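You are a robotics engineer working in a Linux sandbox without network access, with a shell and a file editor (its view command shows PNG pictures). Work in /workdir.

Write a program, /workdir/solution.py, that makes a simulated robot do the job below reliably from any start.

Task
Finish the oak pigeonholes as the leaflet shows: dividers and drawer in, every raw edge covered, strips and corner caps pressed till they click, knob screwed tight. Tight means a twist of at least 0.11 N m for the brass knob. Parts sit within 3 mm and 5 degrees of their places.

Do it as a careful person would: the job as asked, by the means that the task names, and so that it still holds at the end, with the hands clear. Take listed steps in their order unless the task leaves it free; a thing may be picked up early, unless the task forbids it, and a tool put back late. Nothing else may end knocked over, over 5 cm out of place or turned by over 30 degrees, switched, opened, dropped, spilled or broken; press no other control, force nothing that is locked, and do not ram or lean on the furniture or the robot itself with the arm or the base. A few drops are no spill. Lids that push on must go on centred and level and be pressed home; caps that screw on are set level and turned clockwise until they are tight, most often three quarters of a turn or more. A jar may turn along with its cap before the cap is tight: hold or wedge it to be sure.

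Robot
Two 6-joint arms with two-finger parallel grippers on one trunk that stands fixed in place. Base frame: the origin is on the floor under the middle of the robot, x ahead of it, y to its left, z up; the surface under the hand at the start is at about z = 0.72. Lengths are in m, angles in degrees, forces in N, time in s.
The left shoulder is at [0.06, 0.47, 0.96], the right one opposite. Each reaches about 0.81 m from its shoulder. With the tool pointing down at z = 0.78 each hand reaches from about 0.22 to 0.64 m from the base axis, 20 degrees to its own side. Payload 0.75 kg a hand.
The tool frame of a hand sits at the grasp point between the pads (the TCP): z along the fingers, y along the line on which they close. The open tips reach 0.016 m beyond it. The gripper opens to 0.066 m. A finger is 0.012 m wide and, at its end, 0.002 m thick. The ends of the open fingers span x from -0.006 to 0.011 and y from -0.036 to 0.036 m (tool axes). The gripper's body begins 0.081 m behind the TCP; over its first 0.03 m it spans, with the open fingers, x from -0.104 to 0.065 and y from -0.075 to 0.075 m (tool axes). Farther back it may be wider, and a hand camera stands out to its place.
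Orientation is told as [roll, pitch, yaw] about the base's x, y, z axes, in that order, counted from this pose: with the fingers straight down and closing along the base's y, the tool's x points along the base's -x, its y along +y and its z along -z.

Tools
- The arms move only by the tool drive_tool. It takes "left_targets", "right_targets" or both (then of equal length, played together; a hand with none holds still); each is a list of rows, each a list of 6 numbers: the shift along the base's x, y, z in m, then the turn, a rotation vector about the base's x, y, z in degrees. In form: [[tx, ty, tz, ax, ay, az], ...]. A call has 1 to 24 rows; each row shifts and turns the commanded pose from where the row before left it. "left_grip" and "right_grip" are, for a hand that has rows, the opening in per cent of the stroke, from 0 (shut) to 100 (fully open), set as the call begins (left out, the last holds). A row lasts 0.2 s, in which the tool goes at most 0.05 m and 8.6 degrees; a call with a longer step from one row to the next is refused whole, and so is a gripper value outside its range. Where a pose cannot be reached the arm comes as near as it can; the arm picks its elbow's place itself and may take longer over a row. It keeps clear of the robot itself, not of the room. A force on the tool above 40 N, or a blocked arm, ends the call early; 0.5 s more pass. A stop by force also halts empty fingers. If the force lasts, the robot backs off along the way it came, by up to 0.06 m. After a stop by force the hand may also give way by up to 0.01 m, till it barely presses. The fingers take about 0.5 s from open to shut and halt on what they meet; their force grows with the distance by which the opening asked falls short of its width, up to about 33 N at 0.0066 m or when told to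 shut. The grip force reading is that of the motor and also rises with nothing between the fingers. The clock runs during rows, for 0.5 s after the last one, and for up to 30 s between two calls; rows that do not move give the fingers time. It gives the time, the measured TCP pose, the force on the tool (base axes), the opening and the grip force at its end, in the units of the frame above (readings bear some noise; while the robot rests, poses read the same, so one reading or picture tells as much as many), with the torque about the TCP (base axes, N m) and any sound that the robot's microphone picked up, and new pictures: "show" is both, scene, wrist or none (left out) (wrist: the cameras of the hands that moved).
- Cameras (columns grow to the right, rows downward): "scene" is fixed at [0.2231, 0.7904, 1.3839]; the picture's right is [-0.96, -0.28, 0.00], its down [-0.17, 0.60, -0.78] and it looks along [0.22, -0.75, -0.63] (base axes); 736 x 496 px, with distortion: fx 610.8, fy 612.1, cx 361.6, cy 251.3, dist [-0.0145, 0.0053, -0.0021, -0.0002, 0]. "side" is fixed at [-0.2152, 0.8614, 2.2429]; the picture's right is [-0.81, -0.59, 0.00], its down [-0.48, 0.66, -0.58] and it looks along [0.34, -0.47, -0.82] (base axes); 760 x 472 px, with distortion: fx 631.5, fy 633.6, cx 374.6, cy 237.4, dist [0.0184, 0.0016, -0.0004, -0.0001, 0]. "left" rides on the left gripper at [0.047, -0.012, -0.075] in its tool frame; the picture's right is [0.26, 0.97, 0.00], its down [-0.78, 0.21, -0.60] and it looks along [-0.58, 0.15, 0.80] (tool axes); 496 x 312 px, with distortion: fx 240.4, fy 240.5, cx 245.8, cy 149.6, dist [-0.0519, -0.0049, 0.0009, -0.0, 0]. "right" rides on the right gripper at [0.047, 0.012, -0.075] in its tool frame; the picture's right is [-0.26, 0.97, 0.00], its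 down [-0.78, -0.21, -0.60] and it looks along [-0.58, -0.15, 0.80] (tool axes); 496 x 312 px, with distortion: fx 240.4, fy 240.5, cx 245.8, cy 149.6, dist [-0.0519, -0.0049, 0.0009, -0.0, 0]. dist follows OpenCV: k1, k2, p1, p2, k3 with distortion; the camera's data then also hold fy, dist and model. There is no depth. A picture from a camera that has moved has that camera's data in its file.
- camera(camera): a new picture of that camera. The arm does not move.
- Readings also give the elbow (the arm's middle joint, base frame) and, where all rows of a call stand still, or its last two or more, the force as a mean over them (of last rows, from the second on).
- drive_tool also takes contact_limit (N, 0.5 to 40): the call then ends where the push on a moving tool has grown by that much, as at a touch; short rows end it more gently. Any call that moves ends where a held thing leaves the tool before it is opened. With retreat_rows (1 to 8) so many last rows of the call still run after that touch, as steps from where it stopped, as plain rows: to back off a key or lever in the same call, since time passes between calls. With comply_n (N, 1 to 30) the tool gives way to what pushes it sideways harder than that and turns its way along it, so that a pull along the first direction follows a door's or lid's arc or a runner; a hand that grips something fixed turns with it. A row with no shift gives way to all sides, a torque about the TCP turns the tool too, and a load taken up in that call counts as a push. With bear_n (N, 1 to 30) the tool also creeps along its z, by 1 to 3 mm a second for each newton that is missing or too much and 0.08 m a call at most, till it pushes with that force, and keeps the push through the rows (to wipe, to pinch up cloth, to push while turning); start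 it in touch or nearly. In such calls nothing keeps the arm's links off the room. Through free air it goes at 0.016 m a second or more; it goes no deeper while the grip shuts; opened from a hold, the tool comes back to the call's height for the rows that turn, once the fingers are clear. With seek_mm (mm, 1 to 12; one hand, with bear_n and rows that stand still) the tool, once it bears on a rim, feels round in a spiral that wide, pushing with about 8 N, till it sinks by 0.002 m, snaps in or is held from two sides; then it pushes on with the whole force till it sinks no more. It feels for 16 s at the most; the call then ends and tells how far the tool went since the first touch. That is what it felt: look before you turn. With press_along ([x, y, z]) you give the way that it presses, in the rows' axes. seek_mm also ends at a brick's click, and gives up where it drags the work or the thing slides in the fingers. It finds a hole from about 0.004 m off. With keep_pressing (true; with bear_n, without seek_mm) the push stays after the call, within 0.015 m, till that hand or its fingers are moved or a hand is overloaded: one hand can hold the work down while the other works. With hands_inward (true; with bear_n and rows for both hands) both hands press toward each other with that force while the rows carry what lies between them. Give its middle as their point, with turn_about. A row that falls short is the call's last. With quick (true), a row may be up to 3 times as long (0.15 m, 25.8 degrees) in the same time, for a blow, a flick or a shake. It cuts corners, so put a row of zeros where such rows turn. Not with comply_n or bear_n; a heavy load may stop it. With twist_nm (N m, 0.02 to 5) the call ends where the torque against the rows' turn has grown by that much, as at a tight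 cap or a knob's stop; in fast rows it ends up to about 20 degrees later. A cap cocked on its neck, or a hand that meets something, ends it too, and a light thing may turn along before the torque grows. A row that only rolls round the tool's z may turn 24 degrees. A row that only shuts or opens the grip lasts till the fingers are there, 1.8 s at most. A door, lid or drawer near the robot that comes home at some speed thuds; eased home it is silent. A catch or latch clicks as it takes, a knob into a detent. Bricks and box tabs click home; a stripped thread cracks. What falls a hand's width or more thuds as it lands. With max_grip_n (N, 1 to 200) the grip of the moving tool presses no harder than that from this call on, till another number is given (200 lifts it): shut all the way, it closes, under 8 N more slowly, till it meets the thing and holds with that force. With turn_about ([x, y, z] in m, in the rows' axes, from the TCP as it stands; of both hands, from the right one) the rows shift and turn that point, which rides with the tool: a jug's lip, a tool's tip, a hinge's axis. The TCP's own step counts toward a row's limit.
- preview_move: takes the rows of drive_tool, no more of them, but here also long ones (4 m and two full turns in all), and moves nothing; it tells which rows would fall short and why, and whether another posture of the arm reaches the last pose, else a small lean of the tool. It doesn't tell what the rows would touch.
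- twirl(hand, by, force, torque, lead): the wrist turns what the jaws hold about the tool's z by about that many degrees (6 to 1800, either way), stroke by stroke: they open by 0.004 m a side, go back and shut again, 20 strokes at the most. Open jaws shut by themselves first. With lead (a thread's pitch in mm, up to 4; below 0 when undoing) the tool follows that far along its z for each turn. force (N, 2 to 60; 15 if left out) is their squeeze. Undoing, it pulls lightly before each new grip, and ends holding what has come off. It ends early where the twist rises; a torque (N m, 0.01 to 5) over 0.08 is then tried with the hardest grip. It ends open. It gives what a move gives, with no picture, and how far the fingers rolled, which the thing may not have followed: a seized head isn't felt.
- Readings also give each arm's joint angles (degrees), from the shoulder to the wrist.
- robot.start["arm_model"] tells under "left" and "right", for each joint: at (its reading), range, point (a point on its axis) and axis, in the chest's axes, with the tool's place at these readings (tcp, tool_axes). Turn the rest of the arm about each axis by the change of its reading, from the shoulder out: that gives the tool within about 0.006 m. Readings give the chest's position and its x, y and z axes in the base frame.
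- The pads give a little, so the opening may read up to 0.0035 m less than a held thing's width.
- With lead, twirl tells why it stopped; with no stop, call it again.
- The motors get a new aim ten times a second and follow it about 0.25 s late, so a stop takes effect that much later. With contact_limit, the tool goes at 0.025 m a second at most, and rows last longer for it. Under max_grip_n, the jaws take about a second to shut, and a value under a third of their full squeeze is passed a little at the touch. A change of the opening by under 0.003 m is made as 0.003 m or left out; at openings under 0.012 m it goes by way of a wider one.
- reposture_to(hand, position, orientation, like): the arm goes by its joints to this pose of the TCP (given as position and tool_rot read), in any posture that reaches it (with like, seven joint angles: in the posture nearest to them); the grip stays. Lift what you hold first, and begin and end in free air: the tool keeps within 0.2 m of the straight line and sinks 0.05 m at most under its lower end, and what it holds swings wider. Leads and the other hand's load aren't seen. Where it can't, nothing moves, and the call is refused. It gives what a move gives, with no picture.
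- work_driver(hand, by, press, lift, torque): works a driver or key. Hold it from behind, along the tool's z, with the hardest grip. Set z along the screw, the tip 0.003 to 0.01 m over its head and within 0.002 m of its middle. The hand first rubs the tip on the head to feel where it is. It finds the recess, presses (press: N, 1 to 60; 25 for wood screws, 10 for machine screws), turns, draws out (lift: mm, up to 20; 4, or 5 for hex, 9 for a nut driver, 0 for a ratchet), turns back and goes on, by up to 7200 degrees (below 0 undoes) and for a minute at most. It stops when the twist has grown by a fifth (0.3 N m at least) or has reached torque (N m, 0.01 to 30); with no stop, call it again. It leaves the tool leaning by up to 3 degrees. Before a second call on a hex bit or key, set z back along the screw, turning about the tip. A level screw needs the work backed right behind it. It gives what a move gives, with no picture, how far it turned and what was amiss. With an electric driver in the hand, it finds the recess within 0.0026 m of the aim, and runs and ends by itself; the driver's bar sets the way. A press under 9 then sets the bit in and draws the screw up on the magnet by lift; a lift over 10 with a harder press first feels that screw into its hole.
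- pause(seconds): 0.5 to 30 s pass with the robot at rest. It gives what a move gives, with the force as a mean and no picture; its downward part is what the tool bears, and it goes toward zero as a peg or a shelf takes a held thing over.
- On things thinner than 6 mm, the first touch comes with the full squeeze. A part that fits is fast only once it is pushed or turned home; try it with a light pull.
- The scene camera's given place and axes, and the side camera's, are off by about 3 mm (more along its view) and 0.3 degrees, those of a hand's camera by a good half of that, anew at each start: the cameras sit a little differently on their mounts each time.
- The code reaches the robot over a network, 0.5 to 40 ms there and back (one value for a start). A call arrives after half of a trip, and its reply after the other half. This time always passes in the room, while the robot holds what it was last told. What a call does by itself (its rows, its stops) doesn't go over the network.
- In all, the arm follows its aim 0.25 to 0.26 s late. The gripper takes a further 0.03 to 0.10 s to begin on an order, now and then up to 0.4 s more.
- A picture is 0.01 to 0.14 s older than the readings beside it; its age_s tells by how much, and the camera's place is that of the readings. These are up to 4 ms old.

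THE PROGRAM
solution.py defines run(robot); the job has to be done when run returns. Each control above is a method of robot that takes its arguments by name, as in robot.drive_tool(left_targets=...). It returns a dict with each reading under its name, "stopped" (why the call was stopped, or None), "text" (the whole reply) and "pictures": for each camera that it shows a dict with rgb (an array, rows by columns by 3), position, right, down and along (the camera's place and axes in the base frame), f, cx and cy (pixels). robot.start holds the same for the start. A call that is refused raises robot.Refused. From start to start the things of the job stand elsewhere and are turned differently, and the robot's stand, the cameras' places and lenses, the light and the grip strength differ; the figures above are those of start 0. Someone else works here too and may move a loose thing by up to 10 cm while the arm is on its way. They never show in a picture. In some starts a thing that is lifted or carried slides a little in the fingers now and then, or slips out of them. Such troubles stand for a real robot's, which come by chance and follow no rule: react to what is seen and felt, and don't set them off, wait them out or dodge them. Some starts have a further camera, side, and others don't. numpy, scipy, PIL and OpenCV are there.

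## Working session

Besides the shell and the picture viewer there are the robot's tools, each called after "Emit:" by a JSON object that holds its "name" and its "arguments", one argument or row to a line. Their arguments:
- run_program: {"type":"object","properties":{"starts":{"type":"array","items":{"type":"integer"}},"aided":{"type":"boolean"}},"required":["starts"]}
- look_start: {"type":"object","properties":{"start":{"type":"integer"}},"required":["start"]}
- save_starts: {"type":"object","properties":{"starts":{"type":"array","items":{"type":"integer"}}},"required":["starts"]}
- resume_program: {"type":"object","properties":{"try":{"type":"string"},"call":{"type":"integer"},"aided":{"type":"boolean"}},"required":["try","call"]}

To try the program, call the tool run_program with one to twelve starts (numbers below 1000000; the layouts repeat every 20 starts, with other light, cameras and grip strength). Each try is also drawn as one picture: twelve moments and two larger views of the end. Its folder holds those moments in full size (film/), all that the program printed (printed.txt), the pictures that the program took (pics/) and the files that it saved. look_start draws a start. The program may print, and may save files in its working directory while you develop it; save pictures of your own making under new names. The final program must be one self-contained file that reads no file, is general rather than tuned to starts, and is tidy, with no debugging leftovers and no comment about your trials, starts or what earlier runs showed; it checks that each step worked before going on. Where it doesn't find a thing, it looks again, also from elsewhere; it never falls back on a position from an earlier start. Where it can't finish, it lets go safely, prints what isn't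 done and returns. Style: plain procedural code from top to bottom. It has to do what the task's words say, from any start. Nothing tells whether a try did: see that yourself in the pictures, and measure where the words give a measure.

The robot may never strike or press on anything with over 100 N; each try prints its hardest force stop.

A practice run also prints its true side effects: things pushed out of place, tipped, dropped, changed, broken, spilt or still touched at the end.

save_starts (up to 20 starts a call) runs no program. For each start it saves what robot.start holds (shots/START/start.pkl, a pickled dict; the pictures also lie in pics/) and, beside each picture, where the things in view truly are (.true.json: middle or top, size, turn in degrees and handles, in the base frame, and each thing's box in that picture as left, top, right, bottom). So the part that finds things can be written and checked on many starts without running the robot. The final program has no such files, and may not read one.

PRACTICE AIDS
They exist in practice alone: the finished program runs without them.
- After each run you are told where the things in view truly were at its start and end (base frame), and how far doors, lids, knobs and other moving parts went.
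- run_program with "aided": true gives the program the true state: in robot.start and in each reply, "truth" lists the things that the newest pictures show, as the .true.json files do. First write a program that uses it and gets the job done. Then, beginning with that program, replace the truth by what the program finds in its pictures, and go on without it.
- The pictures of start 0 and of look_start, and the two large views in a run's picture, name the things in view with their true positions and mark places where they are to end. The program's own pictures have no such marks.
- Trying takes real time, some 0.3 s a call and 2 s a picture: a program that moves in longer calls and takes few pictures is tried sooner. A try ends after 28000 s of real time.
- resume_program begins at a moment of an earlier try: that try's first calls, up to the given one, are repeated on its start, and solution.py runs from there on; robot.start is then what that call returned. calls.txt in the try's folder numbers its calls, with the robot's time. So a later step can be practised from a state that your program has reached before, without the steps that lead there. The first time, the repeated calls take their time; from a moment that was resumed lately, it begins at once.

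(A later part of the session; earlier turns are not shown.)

```bash
cd /workdir; ls; ls src dev runs; wc -l src/*.py dev/*
```

```text
dev
old
pics
runs
shots
solution.py
src
start0
tmp
dev:
__pycache__
ba.py
base.py
common.py
harness.py
kitp.py
lg.sh
lib0.py
mk.py
mont.py
view.py

runs:
002_start0
003_start3
004_start3
005_start3
006_start3
007_start3
008_start3
009_start3
010_start3
011_start3
012_start3
013_start3
014_start3
015_start3
015_start4
015_start5
016_start5
017_start1
017_start6
017_start7
018_start10
018_start11
018_start12
018_start13
018_start8
018_start9

src:
a_head.py
b_paint.py
b_shapes.py
c_vision.py
c_wsearch.py
d_kin.py
e_track.py
f_move.py
g_plan.py
h_job.py
     63 src/a_head.py
     64 src/b_paint.py
    131 src/b_shapes.py
    224 src/c_vision.py
     67 src/c_wsearch.py
     76 src/d_kin.py
    151 src/e_track.py
    109 src/f_move.py
    111 src/g_plan.py
    335 src/h_job.py
      0 dev/__pycache__
     34 dev/ba.py
     25 dev/base.py
     30 dev/common.py
     58 dev/harness.py
     45 dev/kitp.py
      3 dev/lg.sh
     32 dev/lib0.py
      4 dev/mk.py
     12 dev/mont.py
     22 dev/view.py
   1596 total
```

```bash
cd /workdir; cat src/a_head.py src/b_paint.py src/b_shapes.py
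```

```text
"""Assembles the oak pigeonholes with two arms, guided by the hand cameras.

Lengths are in mm and poses are 4 x 4 matrices.  The kit frame lies on the
packing board under the middle of the carcass: x toward the carcass's TOP,
z up.  Each picture is matched against a drawing of the kit, which tells where
the camera and the part in the fingers really are.
"""
from itertools import product

import cv2
import numpy as np
from scipy import ndimage
from scipy.spatial.transform import Rotation


class Trouble(Exception):
    """A step did not work."""


# ---------------------------------------------------------------- poses

def pose(x=0.0, y=0.0, z=0.0, yaw=0.0, pitch=0.0, roll=0.0):
    T = np.eye(4)
    T[:3, :3] = Rotation.from_euler("ZYX", [yaw, pitch, roll], degrees=True).as_matrix()
    T[:3, 3] = x, y, z
    return T


def inv(T):
    out = np.eye(4)
    out[:3, :3] = T[:3, :3].T
    out[:3, 3] = -T[:3, :3].T @ T[:3, 3]
    return out


def apply(T, points):
    return np.asarray(points, float) @ T[:3, :3].T + T[:3, 3]


def from_step(v):
    """The pose of a shift (mm) and a rotation vector (degrees)."""
    T = np.eye(4)
    T[:3, :3] = Rotation.from_rotvec(np.radians(v[3:6])).as_matrix()
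    T[:3, 3] = v[:3]
    return T


def to_step(T):
    return np.r_[T[:3, 3], np.degrees(Rotation.from_matrix(T[:3, :3]).as_rotvec())]


def step_map(T):
    """Turns a small step in the frame T into the same step in T's parent frame."""
    R = T[:3, :3]
    A = np.zeros((6, 6))
    A[:3, :3] = A[3:, 3:] = R
    A[:3, 3:] = np.radians(np.cross(T[:3, 3], R.T).T)
    return A


def spread(*sigmas):
    return np.diag(np.square(np.array(sigmas, float)))


# ---------------------------------------------------------------- paints and shapes

(NOTHING, ROBOT, TABLE, BOARD, BOARD_SIDE, BRACKET, REST, OAK, RAW, RAW_SIDE, SLOT, HOLE, WHITE, LABEL,
 STRIP, STRIP_SIDE, BRASS, BRASS_SIDE, FRONT, GREY, INSIDE) = range(21)
COLOURS = np.array([(133, 114, 90), (30, 28, 26), (124, 89, 59), (131, 98, 66), (101, 70, 43), (117, 83, 54),
                    (46, 30, 16), (68, 44, 26), (181, 139, 93), (112, 80, 50), (90, 62, 36), (38, 22, 10),
                    (184, 160, 137), (209, 171, 102), (105, 67, 42), (54, 32, 15), (139, 92, 24), (103, 60, 10),
                    (127, 88, 58), (135, 112, 93), (74, 62, 50)], float)
COLOUR_AXES = np.array([(0.33, 0.34, 0.33), (2.0, -2.0, 0.0), (0.5, 0.5, -1.0)])
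MIN_CONTRAST = 0.3
EDGE_WORTH = 0.5


def block(a, b, paints, cuts=(), radius=0.0):
    """A box between two corners, with the paints of its x, y and z faces and the boxes cut out of it."""
    cuts = [(np.minimum(p, q), np.maximum(p, q), np.array(inner)) for p, q, inner in cuts]
    return np.minimum(a, b), np.maximum(a, b), np.array(paints), cuts, radius


def drum(top, radius, height, paints, rounded=0.0):
    """An upright cylinder under the middle of its top, with the paints of its wall and its top."""
    return np.array(top, float), radius, height, paints, rounded


def box_lines(corners, radius):
    for axis in range(3):
        u, v = (axis + 1) % 3, (axis + 2) % 3
        length = corners[1, axis] - corners[0, axis]
        if not 2 * radius + 1 < length < 2000:
            continue
        count = int(length / 1.5) + 1
        for i, j in ((0, 0), (0, 1), (1, 0), (1, 1)):
            points = np.zeros((count, 3))
            points[:, u], points[:, v] = corners[i, u], corners[j, v]
            points[:, axis] = corners[0, axis] + radius + (np.arange(count) + 0.5) / count * (length - 2 * radius)
            faces = [np.eye(3)[u] * (2 * i - 1), np.eye(3)[v] * (2 * j - 1)]
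            yield (points, np.tile(np.eye(3)[axis] * length / count, (count, 1)), np.tile(faces, (count, 1, 1)),
                   np.full(count, radius))


def drum_lines(top, radius, height, _, rounded):
    angle = np.arange(48) * np.pi / 24
    out, up = np.c_[np.cos(angle), np.sin(angle), 0 * angle], np.tile([0.0, 0.0, 1.0], (48, 1))
    for drop, way in {0: 1, height: -1}.items():
        yield (top + radius * out - drop * up, np.cross(up, out) * radius * np.pi / 24, np.stack([out, way * up], 1),
               np.full(48, rounded))
    for drop in np.arange(rounded + 0.75, height - rounded, 1.5):
        yield top + radius * out - drop * up, up, np.stack([out, out], 1), np.zeros(48)


def make_shape(blocks, drums=(), solids=None):
    """A rigid shape of blocks and drums, with points along all its edges and the boxes that a hand must avoid."""
    if solids is None:
        solids = [one[:2] for one in blocks] + [(top - (r, r, h), top + (r, r, 0)) for top, r, h, _, _ in drums if h]
    boxes = {}
    for lo, hi, _, cuts, radius in blocks:
        boxes[tuple(lo), tuple(hi)] = radius
        boxes.update({(tuple(p), tuple(q)): 0.0 for p, q, _ in cuts})
    lines = [line for corners, radius in boxes.items() for line in box_lines(np.array(corners, float), radius)]
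    lines += [line for one in drums for line in drum_lines(*one)]
    points, steps, faces, radii = (np.concatenate(column) for column in zip(*lines))
    return {"blocks": blocks, "drums": drums, "points": points, "steps": steps, "faces": faces, "radii": radii,
            "lottery": np.arange(len(points)) * 0.618034 % 1, "solids": [np.sort(box, 0) for box in solids]}


# ---------------------------------------------------------------- the drawing of the kit

TABLE_TOP = 720.0
RIM = 90.0
STRIP_HEAD = 8.0
SIDES = [(s, t) for s in (-1, 1) for t in (-1, 1)]


def carcass_shape():
    groove, slot, cuts = [RAW_SIDE, RAW_SIDE, WHITE], [SLOT] * 3, []
    for s, t in SIDES:
        cuts.append(((s * 94, t * 47.5 - 8.5, 6), (s * 97, t * 47.5 + 8.5, RIM), groove))
        cuts.append(((t * 32 - 6.5, s * 134.45, 6), (t * 32 + 6.5, s * 137.45, RIM), groove))
    for s in (-1, 1):
        cuts.append(((s * 102 - 2.5, -122.5, RIM - 9), (s * 102 + 2.5, 122.5, RIM), slot))
        cuts.append(((-82, s * 142.45 - 2.5, RIM - 9), (82, s * 142.45 + 2.5, RIM), slot))
    hollow = ((-94, -134.45, 6), (94, 134.45, RIM), [OAK, OAK, WHITE])
    walls = [((s * x, s * y, 0), (s * 110, s * 150.45, RIM)) for s in (-1, 1) for x, y in ((94, -150), (-110, 134.45))]
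    return make_shape([block((-110, -150.45, 0), (110, 150.45, RIM), [OAK, OAK, RAW], cuts + [hollow] + cuts[:8]),
                       block((25, -25, 6), (75, 25, 6.1), [LABEL] * 3)],
                      [drum((s * 102, t * 142.45, RIM), 3.4, 0, [HOLE] * 2) for s, t in SIDES], walls)


def divider_shape(length, thickness, slot, grooved):
    y = thickness / 2
    cuts = [((t * 32 - 6.5, s * y, -84), (t * 32 + 6.5, s * (y - 3), 0), [RAW_SIDE] * 3) for s, t in SIDES if grooved]
    cuts.append(((-slot / 2, -2.5, -9), (slot / 2, 2.5, 0), [SLOT] * 3))
    return make_shape([block((-length / 2, -y, -84), (length / 2, y, 0), [RAW_SIDE, OAK, RAW], cuts)])


def strip_shape(length, width):
    return make_shape([block((-length / 2, -width / 2, -STRIP_HEAD), (length / 2, width / 2, 0),
                             [STRIP_SIDE, STRIP_SIDE, STRIP], radius=1.0)])


def cap_shape():
    return make_shape([block((-8, -8, -10), (8, 8, 0), [BRASS_SIDE, BRASS_SIDE, BRASS], radius=1.0)])


def drawer_shape():
    hollow = ((-34.5, -23, -88), (34.5, 27, -16), [INSIDE] * 3)
    return make_shape([block((-38.5, -27, -12), (38.5, 27, 0), [OAK, OAK, FRONT], radius=0.5),
                       block((-38.4, -26.9, -92), (38.4, 26.9, -12), [GREY] * 3, [hollow])],
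                      [drum((0, 0, 0), 3.2, 0, [HOLE] * 2)])


def knob_shape():
    return make_shape([], [drum((0, 0, 0), 12, 10.5, [BRASS_SIDE, BRASS], 1.0),
                           drum((0, 0, -10.5), 5, 9, [BRASS_SIDE] * 2), drum((0, 0, -19.5), 8, 2, [BRASS_SIDE] * 2)])


def board_shape(parts):
    blocks = [block((-175, -430, -18), (175, 430, 0), [BOARD_SIDE, BOARD_SIDE, BOARD]),
              block((-180, -3000, -40), (3000, 3000, -18), [TABLE] * 3)]
    for s, t in SIDES:
        corner = (s * 122.8, t * 163.2, 0)
        blocks.append(block(corner, (s * 81.4, t * 151.9, 12), [RAW_SIDE, RAW_SIDE, BRACKET]))
        blocks.append(block(corner, (s * 111.5, t * 121.8, 12), [RAW_SIDE, RAW_SIDE, BRACKET]))
    for part in parts:
        if part["kind"] == "strip":
            (x, y, top), reach = part["nest"][:3, 3], np.array(part["size"]) / 2 - 3
            blocks.append(block(np.r_[(x, y) - reach, 0], np.r_[(x, y) + reach, top - STRIP_HEAD], [REST] * 3))
    holes = [drum(part["nest"][:3, 3] * (1, 1, 0), 3.4, 0, [HOLE] * 2) for part in parts
             if part["kind"] in ("cap", "knob")]
    return make_shape(blocks, holes)


def kit_parts():
    """The parts in the leaflet's order.

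    A part's origin is the middle of its top and its length lies along x.  Its
    foot (length, width, depth under the top) is what goes into the carcass,
    its nest is where it is packed and its home is where it belongs.
    """
    parts = {}

    def add(name, kind, size, foot, shape, nest, home):
        parts[name] = {"name": name, "kind": kind, "size": size, "foot": foot, "shape": shape, "nest": nest,
                       "home": home, **HANDLING[kind]}

    upright, short = divider_shape(192.8, 16, 164, True), divider_shape(83.7, 12, 55, False)
    for name, y, home in (("left upright", 390, 47.5), ("right upright", 340, -47.5)):
        add(name, "divider", (192.8, 16), (192.8, 16, 84), upright, pose(50, y, 72), pose(0, home, RIM))
    for name, nest, home in (("middle divider", (105, 290), (-32, 0)), ("right divider", (105, 240), (32, -94.95)),
                             ("left divider", (-5, 290), (32, 94.95))):
        add(name, "divider", (83.7, 12), (83.7, 12, 84), short, pose(*nest, 72), pose(*home, RIM, 90))
    corners = {"far right": (1, -1), "near right": (-1, -1), "far left": (1, 1), "near left": (-1, 1)}
    for i, (corner, (s, t)) in enumerate(corners.items()):
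        add(corner + " cap", "cap", (16, 16), (0, 6, 18), cap_shape(), pose(-115, 390 - 42 * i, 10),
            pose(s * 102, t * 142.45, RIM + 10))
    top = RIM + STRIP_HEAD
    for i, (wall, s) in enumerate({"far": 1, "near": -1}.items()):
        add(wall + " strip", "strip", (268, 16), (244, 4, 14), strip_shape(268, 16), pose(-5, -244 + 39 * i, 16),
            pose(s * 102, 0, top, 90))
    walls = {"left wall": 142.45, "left upright": 47.5, "right upright": -47.5, "right wall": -142.45}
    for i, (wall, y) in enumerate(walls.items()):
        add(wall + " strip", "strip", (187, 16), (163, 4, 14), strip_shape(187, 16), pose(-55, -283 - 39 * i, 16),
            pose(0, y, top))
    for i, divider in enumerate(["left divider", "middle divider", "right divider"]):
        add(divider + " strip", "strip", (78, 12), (54, 4, 14), strip_shape(78, 12), pose(110, -283 - 39 * i, 16),
            parts[divider]["home"] @ pose(z=STRIP_HEAD))
    add("drawer", "drawer", (77, 54), (76.8, 53.8, 92), drawer_shape(), pose(-10, 225, 92), pose(-66, 0, top, -90))
    add("knob", "knob", (24, 24), (0, 5.5, 30.5), knob_shape(), pose(-115, 215, 21.5), pose(-66, 0, top + 21.5))
    return parts


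def kit_bodies(parts):
    """The shapes of the kit as it is packed, with their poses."""
    bodies = {"board": (board_shape(parts.values()), pose()), "carcass": (carcass_shape(), pose())}
    bodies.update({name: (part["shape"], part["nest"]) for name, part in parts.items()})
    return bodies


# How each kind of part is handled.  depths: how far below the top the fingertips may reach; yaws: how it may be
# gripped; turns: how it may sit; travel: how deep its foot goes in; loose: how far of that it is simply lowered;
# roll, dip and bite: how it is tilted as it enters and how deep its leading corner goes; short: how far from the
# end and from the side of the hole that corner starts.
HANDLING = {
    "divider": {"depths": (36, 29, 22), "yaws": (0, 180), "turns": (0, 180), "travel": 84, "loose": 84,
                "roll": 20, "dip": 7.0, "bite": 2.5, "short": (2.5, 3.0)},
    "cap": {"depths": (8,), "yaws": (0, 90, 180, 270), "turns": (0, 90, 180, 270), "travel": 8, "loose": 7,
            "roll": 20, "dip": 0.0, "bite": 1.5, "short": (0.0, 1.4)},
    "strip": {"depths": (7,), "yaws": (0, 180), "turns": (0, 180), "travel": 6, "loose": 5.4,
              "roll": 20, "dip": 8.5, "bite": 1.5, "short": (2.2, 1.5)},
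    "drawer": {"depths": (8,), "yaws": (0, 180), "turns": (0,), "travel": 92, "loose": 82,
               "roll": 6, "dip": 7.0, "bite": 3.0, "short": (3.0, 3.0)},
    "knob": {"depths": (9,), "yaws": (0, 45, 315), "turns": (0, 45, 90, 270, 315), "travel": 9, "loose": 3,
             "roll": 18, "dip": 0.0, "bite": 1.2, "short": (0.0, 1.0)},
}
```

```bash
cd /workdir; cat src/c_vision.py src/c_wsearch.py src/d_kin.py
```

```text
# ---------------------------------------------------------------- pictures

def read_picture(picture):
    """What the matching needs of a picture: lens, stated pose, colours, the robot's own pixels."""
    rgb = np.asarray(picture["rgb"], np.float32)
    soft = cv2.GaussianBlur(rgb, (0, 0), 1.3)
    red, green, blue = soft[..., 0], soft[..., 1], soft[..., 2]
    robot = ((red < 75) & (red - blue < 0.30 * red + 2.5)).astype(np.uint8)
    robot = cv2.morphologyEx(robot, cv2.MORPH_OPEN, np.ones((5, 5), np.uint8))
    stated = np.eye(4)
    stated[:3, :3] = Rotation.from_matrix(np.array([picture[k] for k in ("right", "down", "along")]).T).as_matrix()
    stated[:3, 3] = np.array(picture["position"]) * 1000
    return {"rgb": rgb, "stated": stated, "size": np.array(rgb.shape[1::-1]),
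            "robot": cv2.dilate(robot, np.ones((3, 3), np.uint8)).astype(np.float32),
            "f": np.array([picture["f"], picture.get("fy", picture["f"])]),
            "centre": np.array([picture["cx"], picture["cy"]]),
            "dist": np.array(picture.get("dist", np.zeros(5)), float)}


def distort(view, xy):
    k1, k2, p1, p2, k3 = view["dist"]
    x, y = xy[..., 0], xy[..., 1]
    r2 = np.minimum(x * x + y * y, 3.0)
    gain = 1 + r2 * (k1 + r2 * (k2 + r2 * k3))
    return np.stack([x * gain + 2 * p1 * x * y + p2 * (r2 + 2 * x * x),
                     y * gain + 2 * p2 * x * y + p1 * (r2 + 2 * y * y)], -1)


def project(view, points):
    """Pixels of points that are given in the camera's frame."""
    return distort(view, points[..., :2] / np.maximum(points[..., 2:], 1.0)) * view["f"] + view["centre"]


def rays_of(view, pixels):
    wanted = (pixels - view["centre"]) / view["f"]
    xy = wanted.copy()
    for _ in range(7):
        xy += wanted - distort(view, xy)
    return np.concatenate([xy, np.ones_like(xy[..., :1])], -1)


def sample(image, pixels):
    flat = np.asarray(pixels, np.float32).reshape(len(pixels), -1, 2)
    out = [cv2.remap(image, part[..., 0], part[..., 1], cv2.INTER_LINEAR, borderMode=cv2.BORDER_REPLICATE)
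           for part in np.array_split(flat, len(flat) // 30000 + 1)]
    return np.concatenate(out).reshape(pixels.shape[:-1] + image.shape[2:])


def in_frame(view, pixels, margin):
    return np.all((pixels > margin) & (pixels < view["size"] - 1 - margin), -1)


# ---------------------------------------------------------------- drawing the kit

def slabs(origin, inverse, lo, hi):
    a, b = (lo - origin) * inverse, (hi - origin) * inverse
    return np.minimum(a, b), np.maximum(a, b)


def cast(bodies, camera, rays):
    """Depth and paint that each ray of the camera meets first, and the index of that body."""
    depth = np.full(len(rays), 1e9)
    paint = np.full(len(rays), NOTHING)
    owner = np.full(len(rays), -1)
    for index, (shape, T) in enumerate(bodies.values()):
        local = inv(T) @ camera
        origin, way = local[:3, 3], rays @ local[:3, :3].T
        inverse = 1 / np.where(np.abs(way) < 1e-9, 1e-9, way)
        for lo, hi, paints, cuts, _ in shape["blocks"]:
            near, far = slabs(origin, inverse, lo, hi)
            enter, leave = near.max(1), far.min(1)
            hit = np.flatnonzero((enter < leave) & (enter > 0) & (enter < depth))
            if not len(hit):
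                continue
            enter, leave, met = enter[hit], leave[hit], paints[near[hit].argmax(1)]
            for cut_lo, cut_hi, cut_paints in cuts:
                near, far = slabs(origin, inverse[hit], cut_lo, cut_hi)
                inside = (near.max(1) < enter + 1e-4) & (far.min(1) > enter)
                enter = np.where(inside, far.min(1), enter)
                met = np.where(inside, cut_paints[far.argmin(1)], met)
            good = (enter < leave - 1e-4) & (enter < depth[hit])
            depth[hit[good]], paint[hit[good]], owner[hit[good]] = enter[good], met[good], index
        for top, radius, height, paints, _ in shape["drums"]:
            off, square = origin - top, np.sum(way[:, :2] ** 2, 1) + 1e-12
            middle = -way[:, :2] @ off[:2] / square
            half = np.sqrt(np.maximum(middle ** 2 - (off[:2] @ off[:2] - radius ** 2) / square, 0))
            near, far = slabs(off[2], inverse[:, 2], -height - 1e-3, 0.0)
            enter = np.maximum(middle - half, near)
            good = (enter < np.minimum(middle + half, far)) & (enter > 0) & (enter < depth + 0.3)
            depth[good], owner[good] = enter[good], index
            paint[good] = np.where(middle - half > near, *paints)[good]
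    return depth, paint, owner


def outline(view, bodies, camera, wanted, spacing):
    """Points along the visible edges of the wanted bodies, with the change of colour across each."""
    found = []
    for name in wanted:
        index, (shape, T) = list(bodies).index(name), bodies[name]
        to_camera = inv(camera) @ T
        points = apply(to_camera, shape["points"])
        pixels = project(view, points)
        along = project(view, points + shape["steps"] @ to_camera[:3, :3].T) - pixels
        length = np.hypot(*along.T) + 1e-9
        chosen = shape["lottery"] < length / spacing
        ids = np.flatnonzero(chosen & (points[:, 2] > 15) & in_frame(view, pixels, 2))
        along = along[ids] / length[ids, None]
        found.append((np.full(len(ids), index), ids, points[ids], pixels[ids], along[:, ::-1] * [1, -1],
                      apply(to_camera, shape["points"][ids] - rounding(shape, ids, inv(to_camera)[:3, 3]))))
    body, ids, sharp, pixels, normal, points = (np.concatenate(column) for column in zip(*found))
    probes = pixels + np.array([-0.35, 0.35, -1.6, 1.6])[:, None, None] * normal
    depth, paint, owner = (a.reshape(4, -1) for a in cast(bodies, camera, rays_of(view, probes.reshape(-1, 2))))
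    slack = 1.0 + 0.012 * sharp[:, 2]
    own = (owner[:2] == body) & (np.abs(depth[:2] - sharp[:, 2]) < slack)
    seen = own.any(0) & (depth[:2].min(0) > sharp[:, 2] - 2 * slack) & (paint[0] != paint[1])
    seen &= (paint[2] == paint[0]) & (paint[3] == paint[1]) & (paint[:2] != ROBOT).all(0)
    edges = {"body": body, "id": ids, "point": points, "normal": normal, "before": paint[0], "after": paint[1],
             "pixel": project(view, points)}
    return {key: value[seen] for key, value in edges.items()}


def rounding(shape, ids, eye):
    """How far the visible line of a rounded edge lies inside the sharp corner."""
    a, b = shape["faces"][ids, 0], shape["faces"][ids, 1]
    to_eye = eye - shape["points"][ids]
    ea, eb = np.sum(to_eye * a, 1, keepdims=True), np.sum(to_eye * b, 1, keepdims=True)
    way = np.where(ea * eb < 0, np.abs(eb) * a + np.abs(ea) * b, a + b)
    way /= np.linalg.norm(way, axis=1, keepdims=True) + 1e-9
    return shape["radii"][ids, None] * (a + b - way)


# ---------------------------------------------------------------- matching edges

def edge_profiles(view, edges, reach):
    """How well each step across each edge fits the colours that should meet there (0 to 1)."""
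    steps = np.arange(-reach - 1.5, reach + 1.6, 0.5)
    normal = edges["normal"][:, None]
    line = edges["pixel"][:, None] + steps[:, None] * normal
    tangent = normal[..., ::-1] * [1, -1]
    colour = sum(sample(view["rgb"], line + k * tangent) for k in (-1.5, -0.5, 0.5, 1.5)) / 4
    colour = ndimage.gaussian_filter1d(colour, 1.0, axis=1)
    before, after = colour[:, :-6], colour[:, 6:]
    change = (np.log(after + 12) - np.log(before + 12)) @ COLOUR_AXES.T
    expected = (np.log(COLOURS[edges["after"]] + 12) - np.log(COLOURS[edges["before"]] + 12)) @ COLOUR_AXES.T
    size = np.linalg.norm(expected, axis=1)[:, None] + 1e-9
    along = np.einsum("nsk,nk->ns", change, expected) / size
    agreement = np.clip(along / (np.linalg.norm(change, axis=2) + 1e-6), 0, 1)
    fit = np.tanh(np.maximum(along, 0) / (0.45 * size + 0.1)) * agreement ** 2
    slope = np.linalg.norm(colour[:, 4:-2] - colour[:, 2:-4], axis=2)
    blind = (sample(view["robot"], line) > 0) | ~in_frame(view, line, 1)
    blind = ndimage.maximum_filter1d(blind, 7, axis=1)[:, 3:-3]
    return steps[3:-3], np.where(blind, 0, fit), slope, blind


def edge_candidates(view, edges, reach, count):
    """The best few places across each edge: offsets in pixels, their fit, and whether the edge is hidden."""
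    steps, fit, slope, blind = edge_profiles(view, edges, reach)
    left, mid, right = slope[:, :-2], slope[:, 1:-1], slope[:, 2:]
    score = np.where((mid > left) & (mid >= right), fit[:, 1:-1], 0)
    offset = steps[1:-1] + 0.25 * np.clip((left - right) / np.minimum(left + right - 2 * mid, -1e-6), -1, 1)
    best = np.argsort(-score, 1)[:, :count]
    return np.take_along_axis(offset, best, 1), np.take_along_axis(score, best, 1), blind[:, len(steps) // 2]


def edge_jacobian(view, edges, frame):
    """Pixels that each edge moves across itself per step of a frame (given in the camera's) that carries it."""
    points = edges["point"]
    pull = np.stack([np.sum((project(view, points + 0.01 * axis) - edges["pixel"]) * edges["normal"], 1) / 0.01
                     for axis in np.eye(3)], 1) @ frame[:3, :3]
    return np.c_[pull, np.radians(np.cross(apply(inv(frame), points), pull))]


def solve_edges(jacobian, offsets, scores, mean, prior, search):
    """The step that lays most edges on candidates, and the information gained."""
    values, vectors = np.linalg.eigh(prior)
    root = vectors * np.sqrt(np.maximum(values, 0))
    J, offsets = jacobian @ root, offsets - (jacobian @ mean)[:, None]
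    sway = np.sqrt(np.mean(np.sum(J * J, 1)))
    starts = np.linalg.lstsq(root, -mean, rcond=1e-6)[0][None]
    widths = [1.2, 0.8, 0.6, 0.6]
    if search:
        starts = np.r_[starts, np.random.default_rng(0).normal(size=(search, len(mean)))]
        widths = list(np.geomspace(max(0.3 * sway, 1.5), 0.8, 9)) + [0.6]
    for width in widths:
        miss = offsets - (starts @ J.T)[..., None]
        near = scores * np.exp(-0.5 * (miss / width) ** 2)
        merit = EDGE_WORTH * near.max(2).sum(1) - 0.5 * np.sum(starts ** 2, 1)
        keep = np.argsort(-merit)[:max(12, len(starts) // 4)]
        share = near[keep] / (near[keep].sum(2, keepdims=True) + 0.25) * scores * EDGE_WORTH / width ** 2
        weight = share.sum(2)
        H = (J.T * weight[:, None]) @ J + np.eye(len(mean))
        starts = np.linalg.solve(H, ((share * offsets).sum(2) @ J)[..., None])[..., 0]
    return mean + root @ starts[0], (jacobian.T * weight[0]) @ jacobian


def match(view, bodies, camera, wanted, frame, prior, carried):
    """Corrects a frame (given in the kit's) so that the wanted bodies' edges fit the picture.

    The frame carries the camera or the wanted bodies.  Gives the step in that
    frame, the information on it, and how many edge points fit and are in view.
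    """
    total = np.eye(4)
    rounds = [(True, 8.0), (True, 6.0), (False, 4.0), (False, 4.0)]
    for number, (search, spacing) in enumerate(rounds):
        motion = frame @ total @ inv(frame)
        eye = motion @ camera if carried == "camera" else camera
        placed = {name: (shape, motion @ T if carried == "bodies" and name in wanted else T)
                  for name, (shape, T) in bodies.items()}
        edges = outline(view, placed, eye, wanted, spacing)
        contrast = np.log((COLOURS[edges["after"]] + 12) / (COLOURS[edges["before"]] + 12)) @ COLOUR_AXES.T
        edges = {key: value[np.linalg.norm(contrast, axis=1) > MIN_CONTRAST] for key, value in edges.items()}
        if len(edges["id"]) < 6:
            return np.zeros(6), np.zeros((6, 6)), 0, 0
        jacobian = edge_jacobian(view, edges, inv(eye) @ frame @ total) * (-1 if carried == "camera" else 1)
        sway = np.sqrt(np.mean(np.sum(jacobian @ prior * jacobian, 1)))
        reach = np.ceil(np.clip(3 * sway, 4, [60, 10, 4, 4][number]))
        offsets, scores, hidden = edge_candidates(view, edges, reach, int(2 + reach // 12))
        tries = int(np.clip(8 * sway ** 1.5, 20, 600) if number == 0 else 20) if search else 0
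        step, info = solve_edges(jacobian, offsets, scores, -to_step(total), prior, tries)
        total = total @ from_step(step)
    fits = ((np.abs(offsets - (jacobian @ step)[:, None]) < 1.0) & (scores > 0.3)).any(1)
    return to_step(total), info, int(fits.sum()), int(np.sum(~hidden | fits))



# ---------------------------------------------------------------- searching

def top_view(view, camera, centre, half, scale):
    """The picture's changes of colour along x and y on the level plane through the centre."""
    steps = np.arange(-half, half + 1) * scale
    points = apply(inv(camera), np.stack(np.broadcast_arrays(steps[None], steps[:, None], 0.0), -1) + centre)
    pixels = project(view, points)
    seen = in_frame(view, pixels, 3) & (points[..., 2] > 15) & (sample(view["robot"], pixels) == 0)
    colour = cv2.GaussianBlur(np.log(sample(view["rgb"], pixels) + 12) @ COLOUR_AXES.T, (0, 0), 1.0)
    seen = ndimage.binary_erosion(seen, iterations=2)[..., None]
    return np.gradient(colour, axis=1) * seen, np.gradient(colour, axis=0) * seen


def likely_poses(view, camera, shape, T, radius, count):
    """Level poses within a radius of T at which the outline of the shape's top shows best."""
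    points, steps = shape["points"], shape["steps"]
    top = (points[:, 2] > points[:, 2].max() - 0.01) & (np.abs(steps[:, 2]) < 1e-6)
    points, steps = points[top], steps[top]
    size = np.hypot(*points[:, :2].T).max()
    scale = max(0.7, size / 70)
    own, half = int(size / scale) + 2, int((size + radius) / scale) + 2
    along_x, along_y = top_view(view, camera, T[:3, 3] + (0, 0, points[0, 2]), half, scale)
    normals = np.radians(np.arange(12) * 15)
    strengths = [np.linalg.norm(along_x * np.cos(a) + along_y * np.sin(a), axis=2) for a in normals]
    strengths = [np.tanh((one - strengths[i - 6]) / 0.05).astype(np.float32) for i, one in enumerate(strengths)]
    yaws, scores = np.arange(0, 180, np.clip(np.degrees(2.5 * scale / size), 2, 15)), []
    for yaw in yaws:
        cells = np.round(apply(pose(yaw=yaw), points)[:, :2] / scale).astype(int) + own
        bins = np.round((np.degrees(np.arctan2(steps[:, 1], steps[:, 0])) + yaw + 90) / 15).astype(int) % 12
        score = 0
        for i in np.unique(bins):
            template = np.zeros((2 * own + 1, 2 * own + 1), np.float32)
            template[cells[bins == i, 1], cells[bins == i, 0]] = 1
            score = score + cv2.matchTemplate(strengths[i], template, cv2.TM_CCORR)
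        scores.append(score)
    best, which = np.max(scores, 0), np.argmax(scores, 0)
    rows, columns = np.nonzero(best == ndimage.maximum_filter(best, int(8 / scale) | 1))
    order = np.argsort(-best[rows, columns])[:count]
    return [pose(*(T[:2, 3] + (np.array([column, row]) + own - half) * scale), T[2, 3], yaws[which[row, column]] + flip)
            for row, column in zip(rows[order], columns[order]) for flip in (0, 180)]


def find_kit(bodies, picture):
    """The kit's pose in the base frame from a fixed camera's picture, or None."""
    view = read_picture(picture)
    found, most = None, 250
    for kit in likely_poses(view, view["stated"], bodies["carcass"][0], pose(450, 0, TABLE_TOP + 18), 250, 5):
        for prior in (spread(5, 5, 6, 0.3, 0.3, 1.5), spread(2, 2, 3, 0.2, 0.2, 0.5)):
            camera = inv(kit) @ view["stated"]
            step, _, fitted, shown = match(view, bodies, camera, list(bodies), pose(), prior, "camera")
            kit = kit @ inv(from_step(step))
            NOTE("kit", to_step(kit), fitted, shown)
            if fitted < 0.4 * shown:
                break
        if fitted > max(most, 0.55 * shown):
            found, most = kit, fitted
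            if fitted > 0.7 * shown:
                break
    return found


def fit_body(bodies, view, camera, name, T, prior):
    """The pose near T at which a body fits the picture best, and how many of its edge points fit and are in view."""
    step, _, fitted, shown = match(view, {**bodies, name: (bodies[name][0], T)}, camera, [name], T, prior, "bodies")
    return T @ from_step(step), fitted, shown

# ---------------------------------------------------------------- the arms' joints

JOINTS = [0, 1, 3, 4, 5, 6]
SOFTNESS = np.array([1.0, 0.28, 0.27, 1.8, 1.05, 5.3])
SAG = np.array([0.0, 0.15, 0.12, 0.35, 0.35, 0.35])
FRICTION = np.array([0.28, 0.0, 0.38, 0.11, 0.12, 0.25])
LOAD_FRICTION = np.array([0.0, 0.62, 0.0, 0.0, 0.0, 0.0])
DOWN = np.diag([-1.0, 1.0, -1.0, 1.0])


def arm_geometry(start, hand):
    model = start["arm_model"][hand]
    chest = np.array(start["chest position"])
    tool = np.eye(4)
    tool[:3, :3] = Rotation.from_matrix(np.array(model["tool_axes"]).T).as_matrix()
    tool[:3, 3] = (model["tcp"] + chest) * 1000
    axes = np.array(model["axis"])[JOINTS]
    return {"at": np.array(model["at"])[JOINTS], "range": np.array(model["range"])[JOINTS], "tool": tool,
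            "points": (np.array(model["point"])[JOINTS] + chest) * 1000,
            "axes": axes / np.linalg.norm(axes, axis=1, keepdims=True)}


def forward(geometry, joints):
    """The tool's pose, its motion (mm, degrees; base axes) per degree of each joint, and the joints' places."""
    turns = Rotation.from_rotvec(geometry["axes"] * np.radians(joints - geometry["at"])[:, None]).as_matrix()
    T, axes, points = np.eye(4), [], []
    for turn, axis, point in zip(turns, geometry["axes"], geometry["points"]):
        axes.append(T[:3, :3] @ axis)
        points.append(apply(T, point))
        link = np.eye(4)
        link[:3, :3], link[:3, 3] = turn, point - turn @ point
        T = T @ link
    T, axes, points = T @ geometry["tool"], np.array(axes), np.array(points)
    return T, np.r_[np.radians(np.cross(axes, T[:3, 3] - points)).T, axes.T], points


def gap(target, T):
    """The shift and turn, in the parent's axes, from the pose T to the target."""
    turn = Rotation.from_matrix(target[:3, :3] @ T[:3, :3].T).as_rotvec()
    return np.r_[target[:3, 3] - T[:3, 3], np.degrees(turn)]


def inverse(geometry, target, joints):
    """Joint angles for a pose, and by how much they miss it."""
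    joints = np.array(joints, float)
    for _ in range(60):
        T, J, _ = forward(geometry, joints)
        miss = gap(target, T)
        if np.abs(miss).max() < 1e-3:
            break
        step = np.linalg.solve(J.T @ J + 1e-4 * np.eye(6), J.T @ miss)
        joints += step / max(1.0, np.abs(step).max() / 12)
        joints[2] = max(joints[2], 14.0)
    return joints, np.abs(miss).max()


def read_tool(reply, hand):
    return pose(*np.array(reply[hand + "_position"]) * 1000, *reply[hand + "_tool_rot"][::-1]) @ DOWN


def droop(geometry, joints):
    """By how many degrees the arm's own weight holds each joint behind its aim."""
    T, J, points = forward(geometry, joints)
    torque = np.zeros(6)
    for carriers, mass, centre in ((2, 0.8, (points[1] + points[2]) / 2), (4, 0.7, (points[2] + points[4]) / 2),
                                   (6, 1.0, apply(T, (-20, 10, -120)))):
        lever = np.cross(centre - points[:carriers], (0, 0, 9.81e-3 * mass))
        torque[:carriers] += np.sum(lever * J[3:, :carriers].T, 1)
    return SAG * torque


def aim_for(geometry, joints, slack, load=0.0):
    """The command under which the joints come to these angles, moving in the directions of the slack."""
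    sag = droop(geometry, joints)
    return forward(geometry, joints + sag + (FRICTION + LOAD_FRICTION * np.abs(sag)) * slack + load)[0]
```

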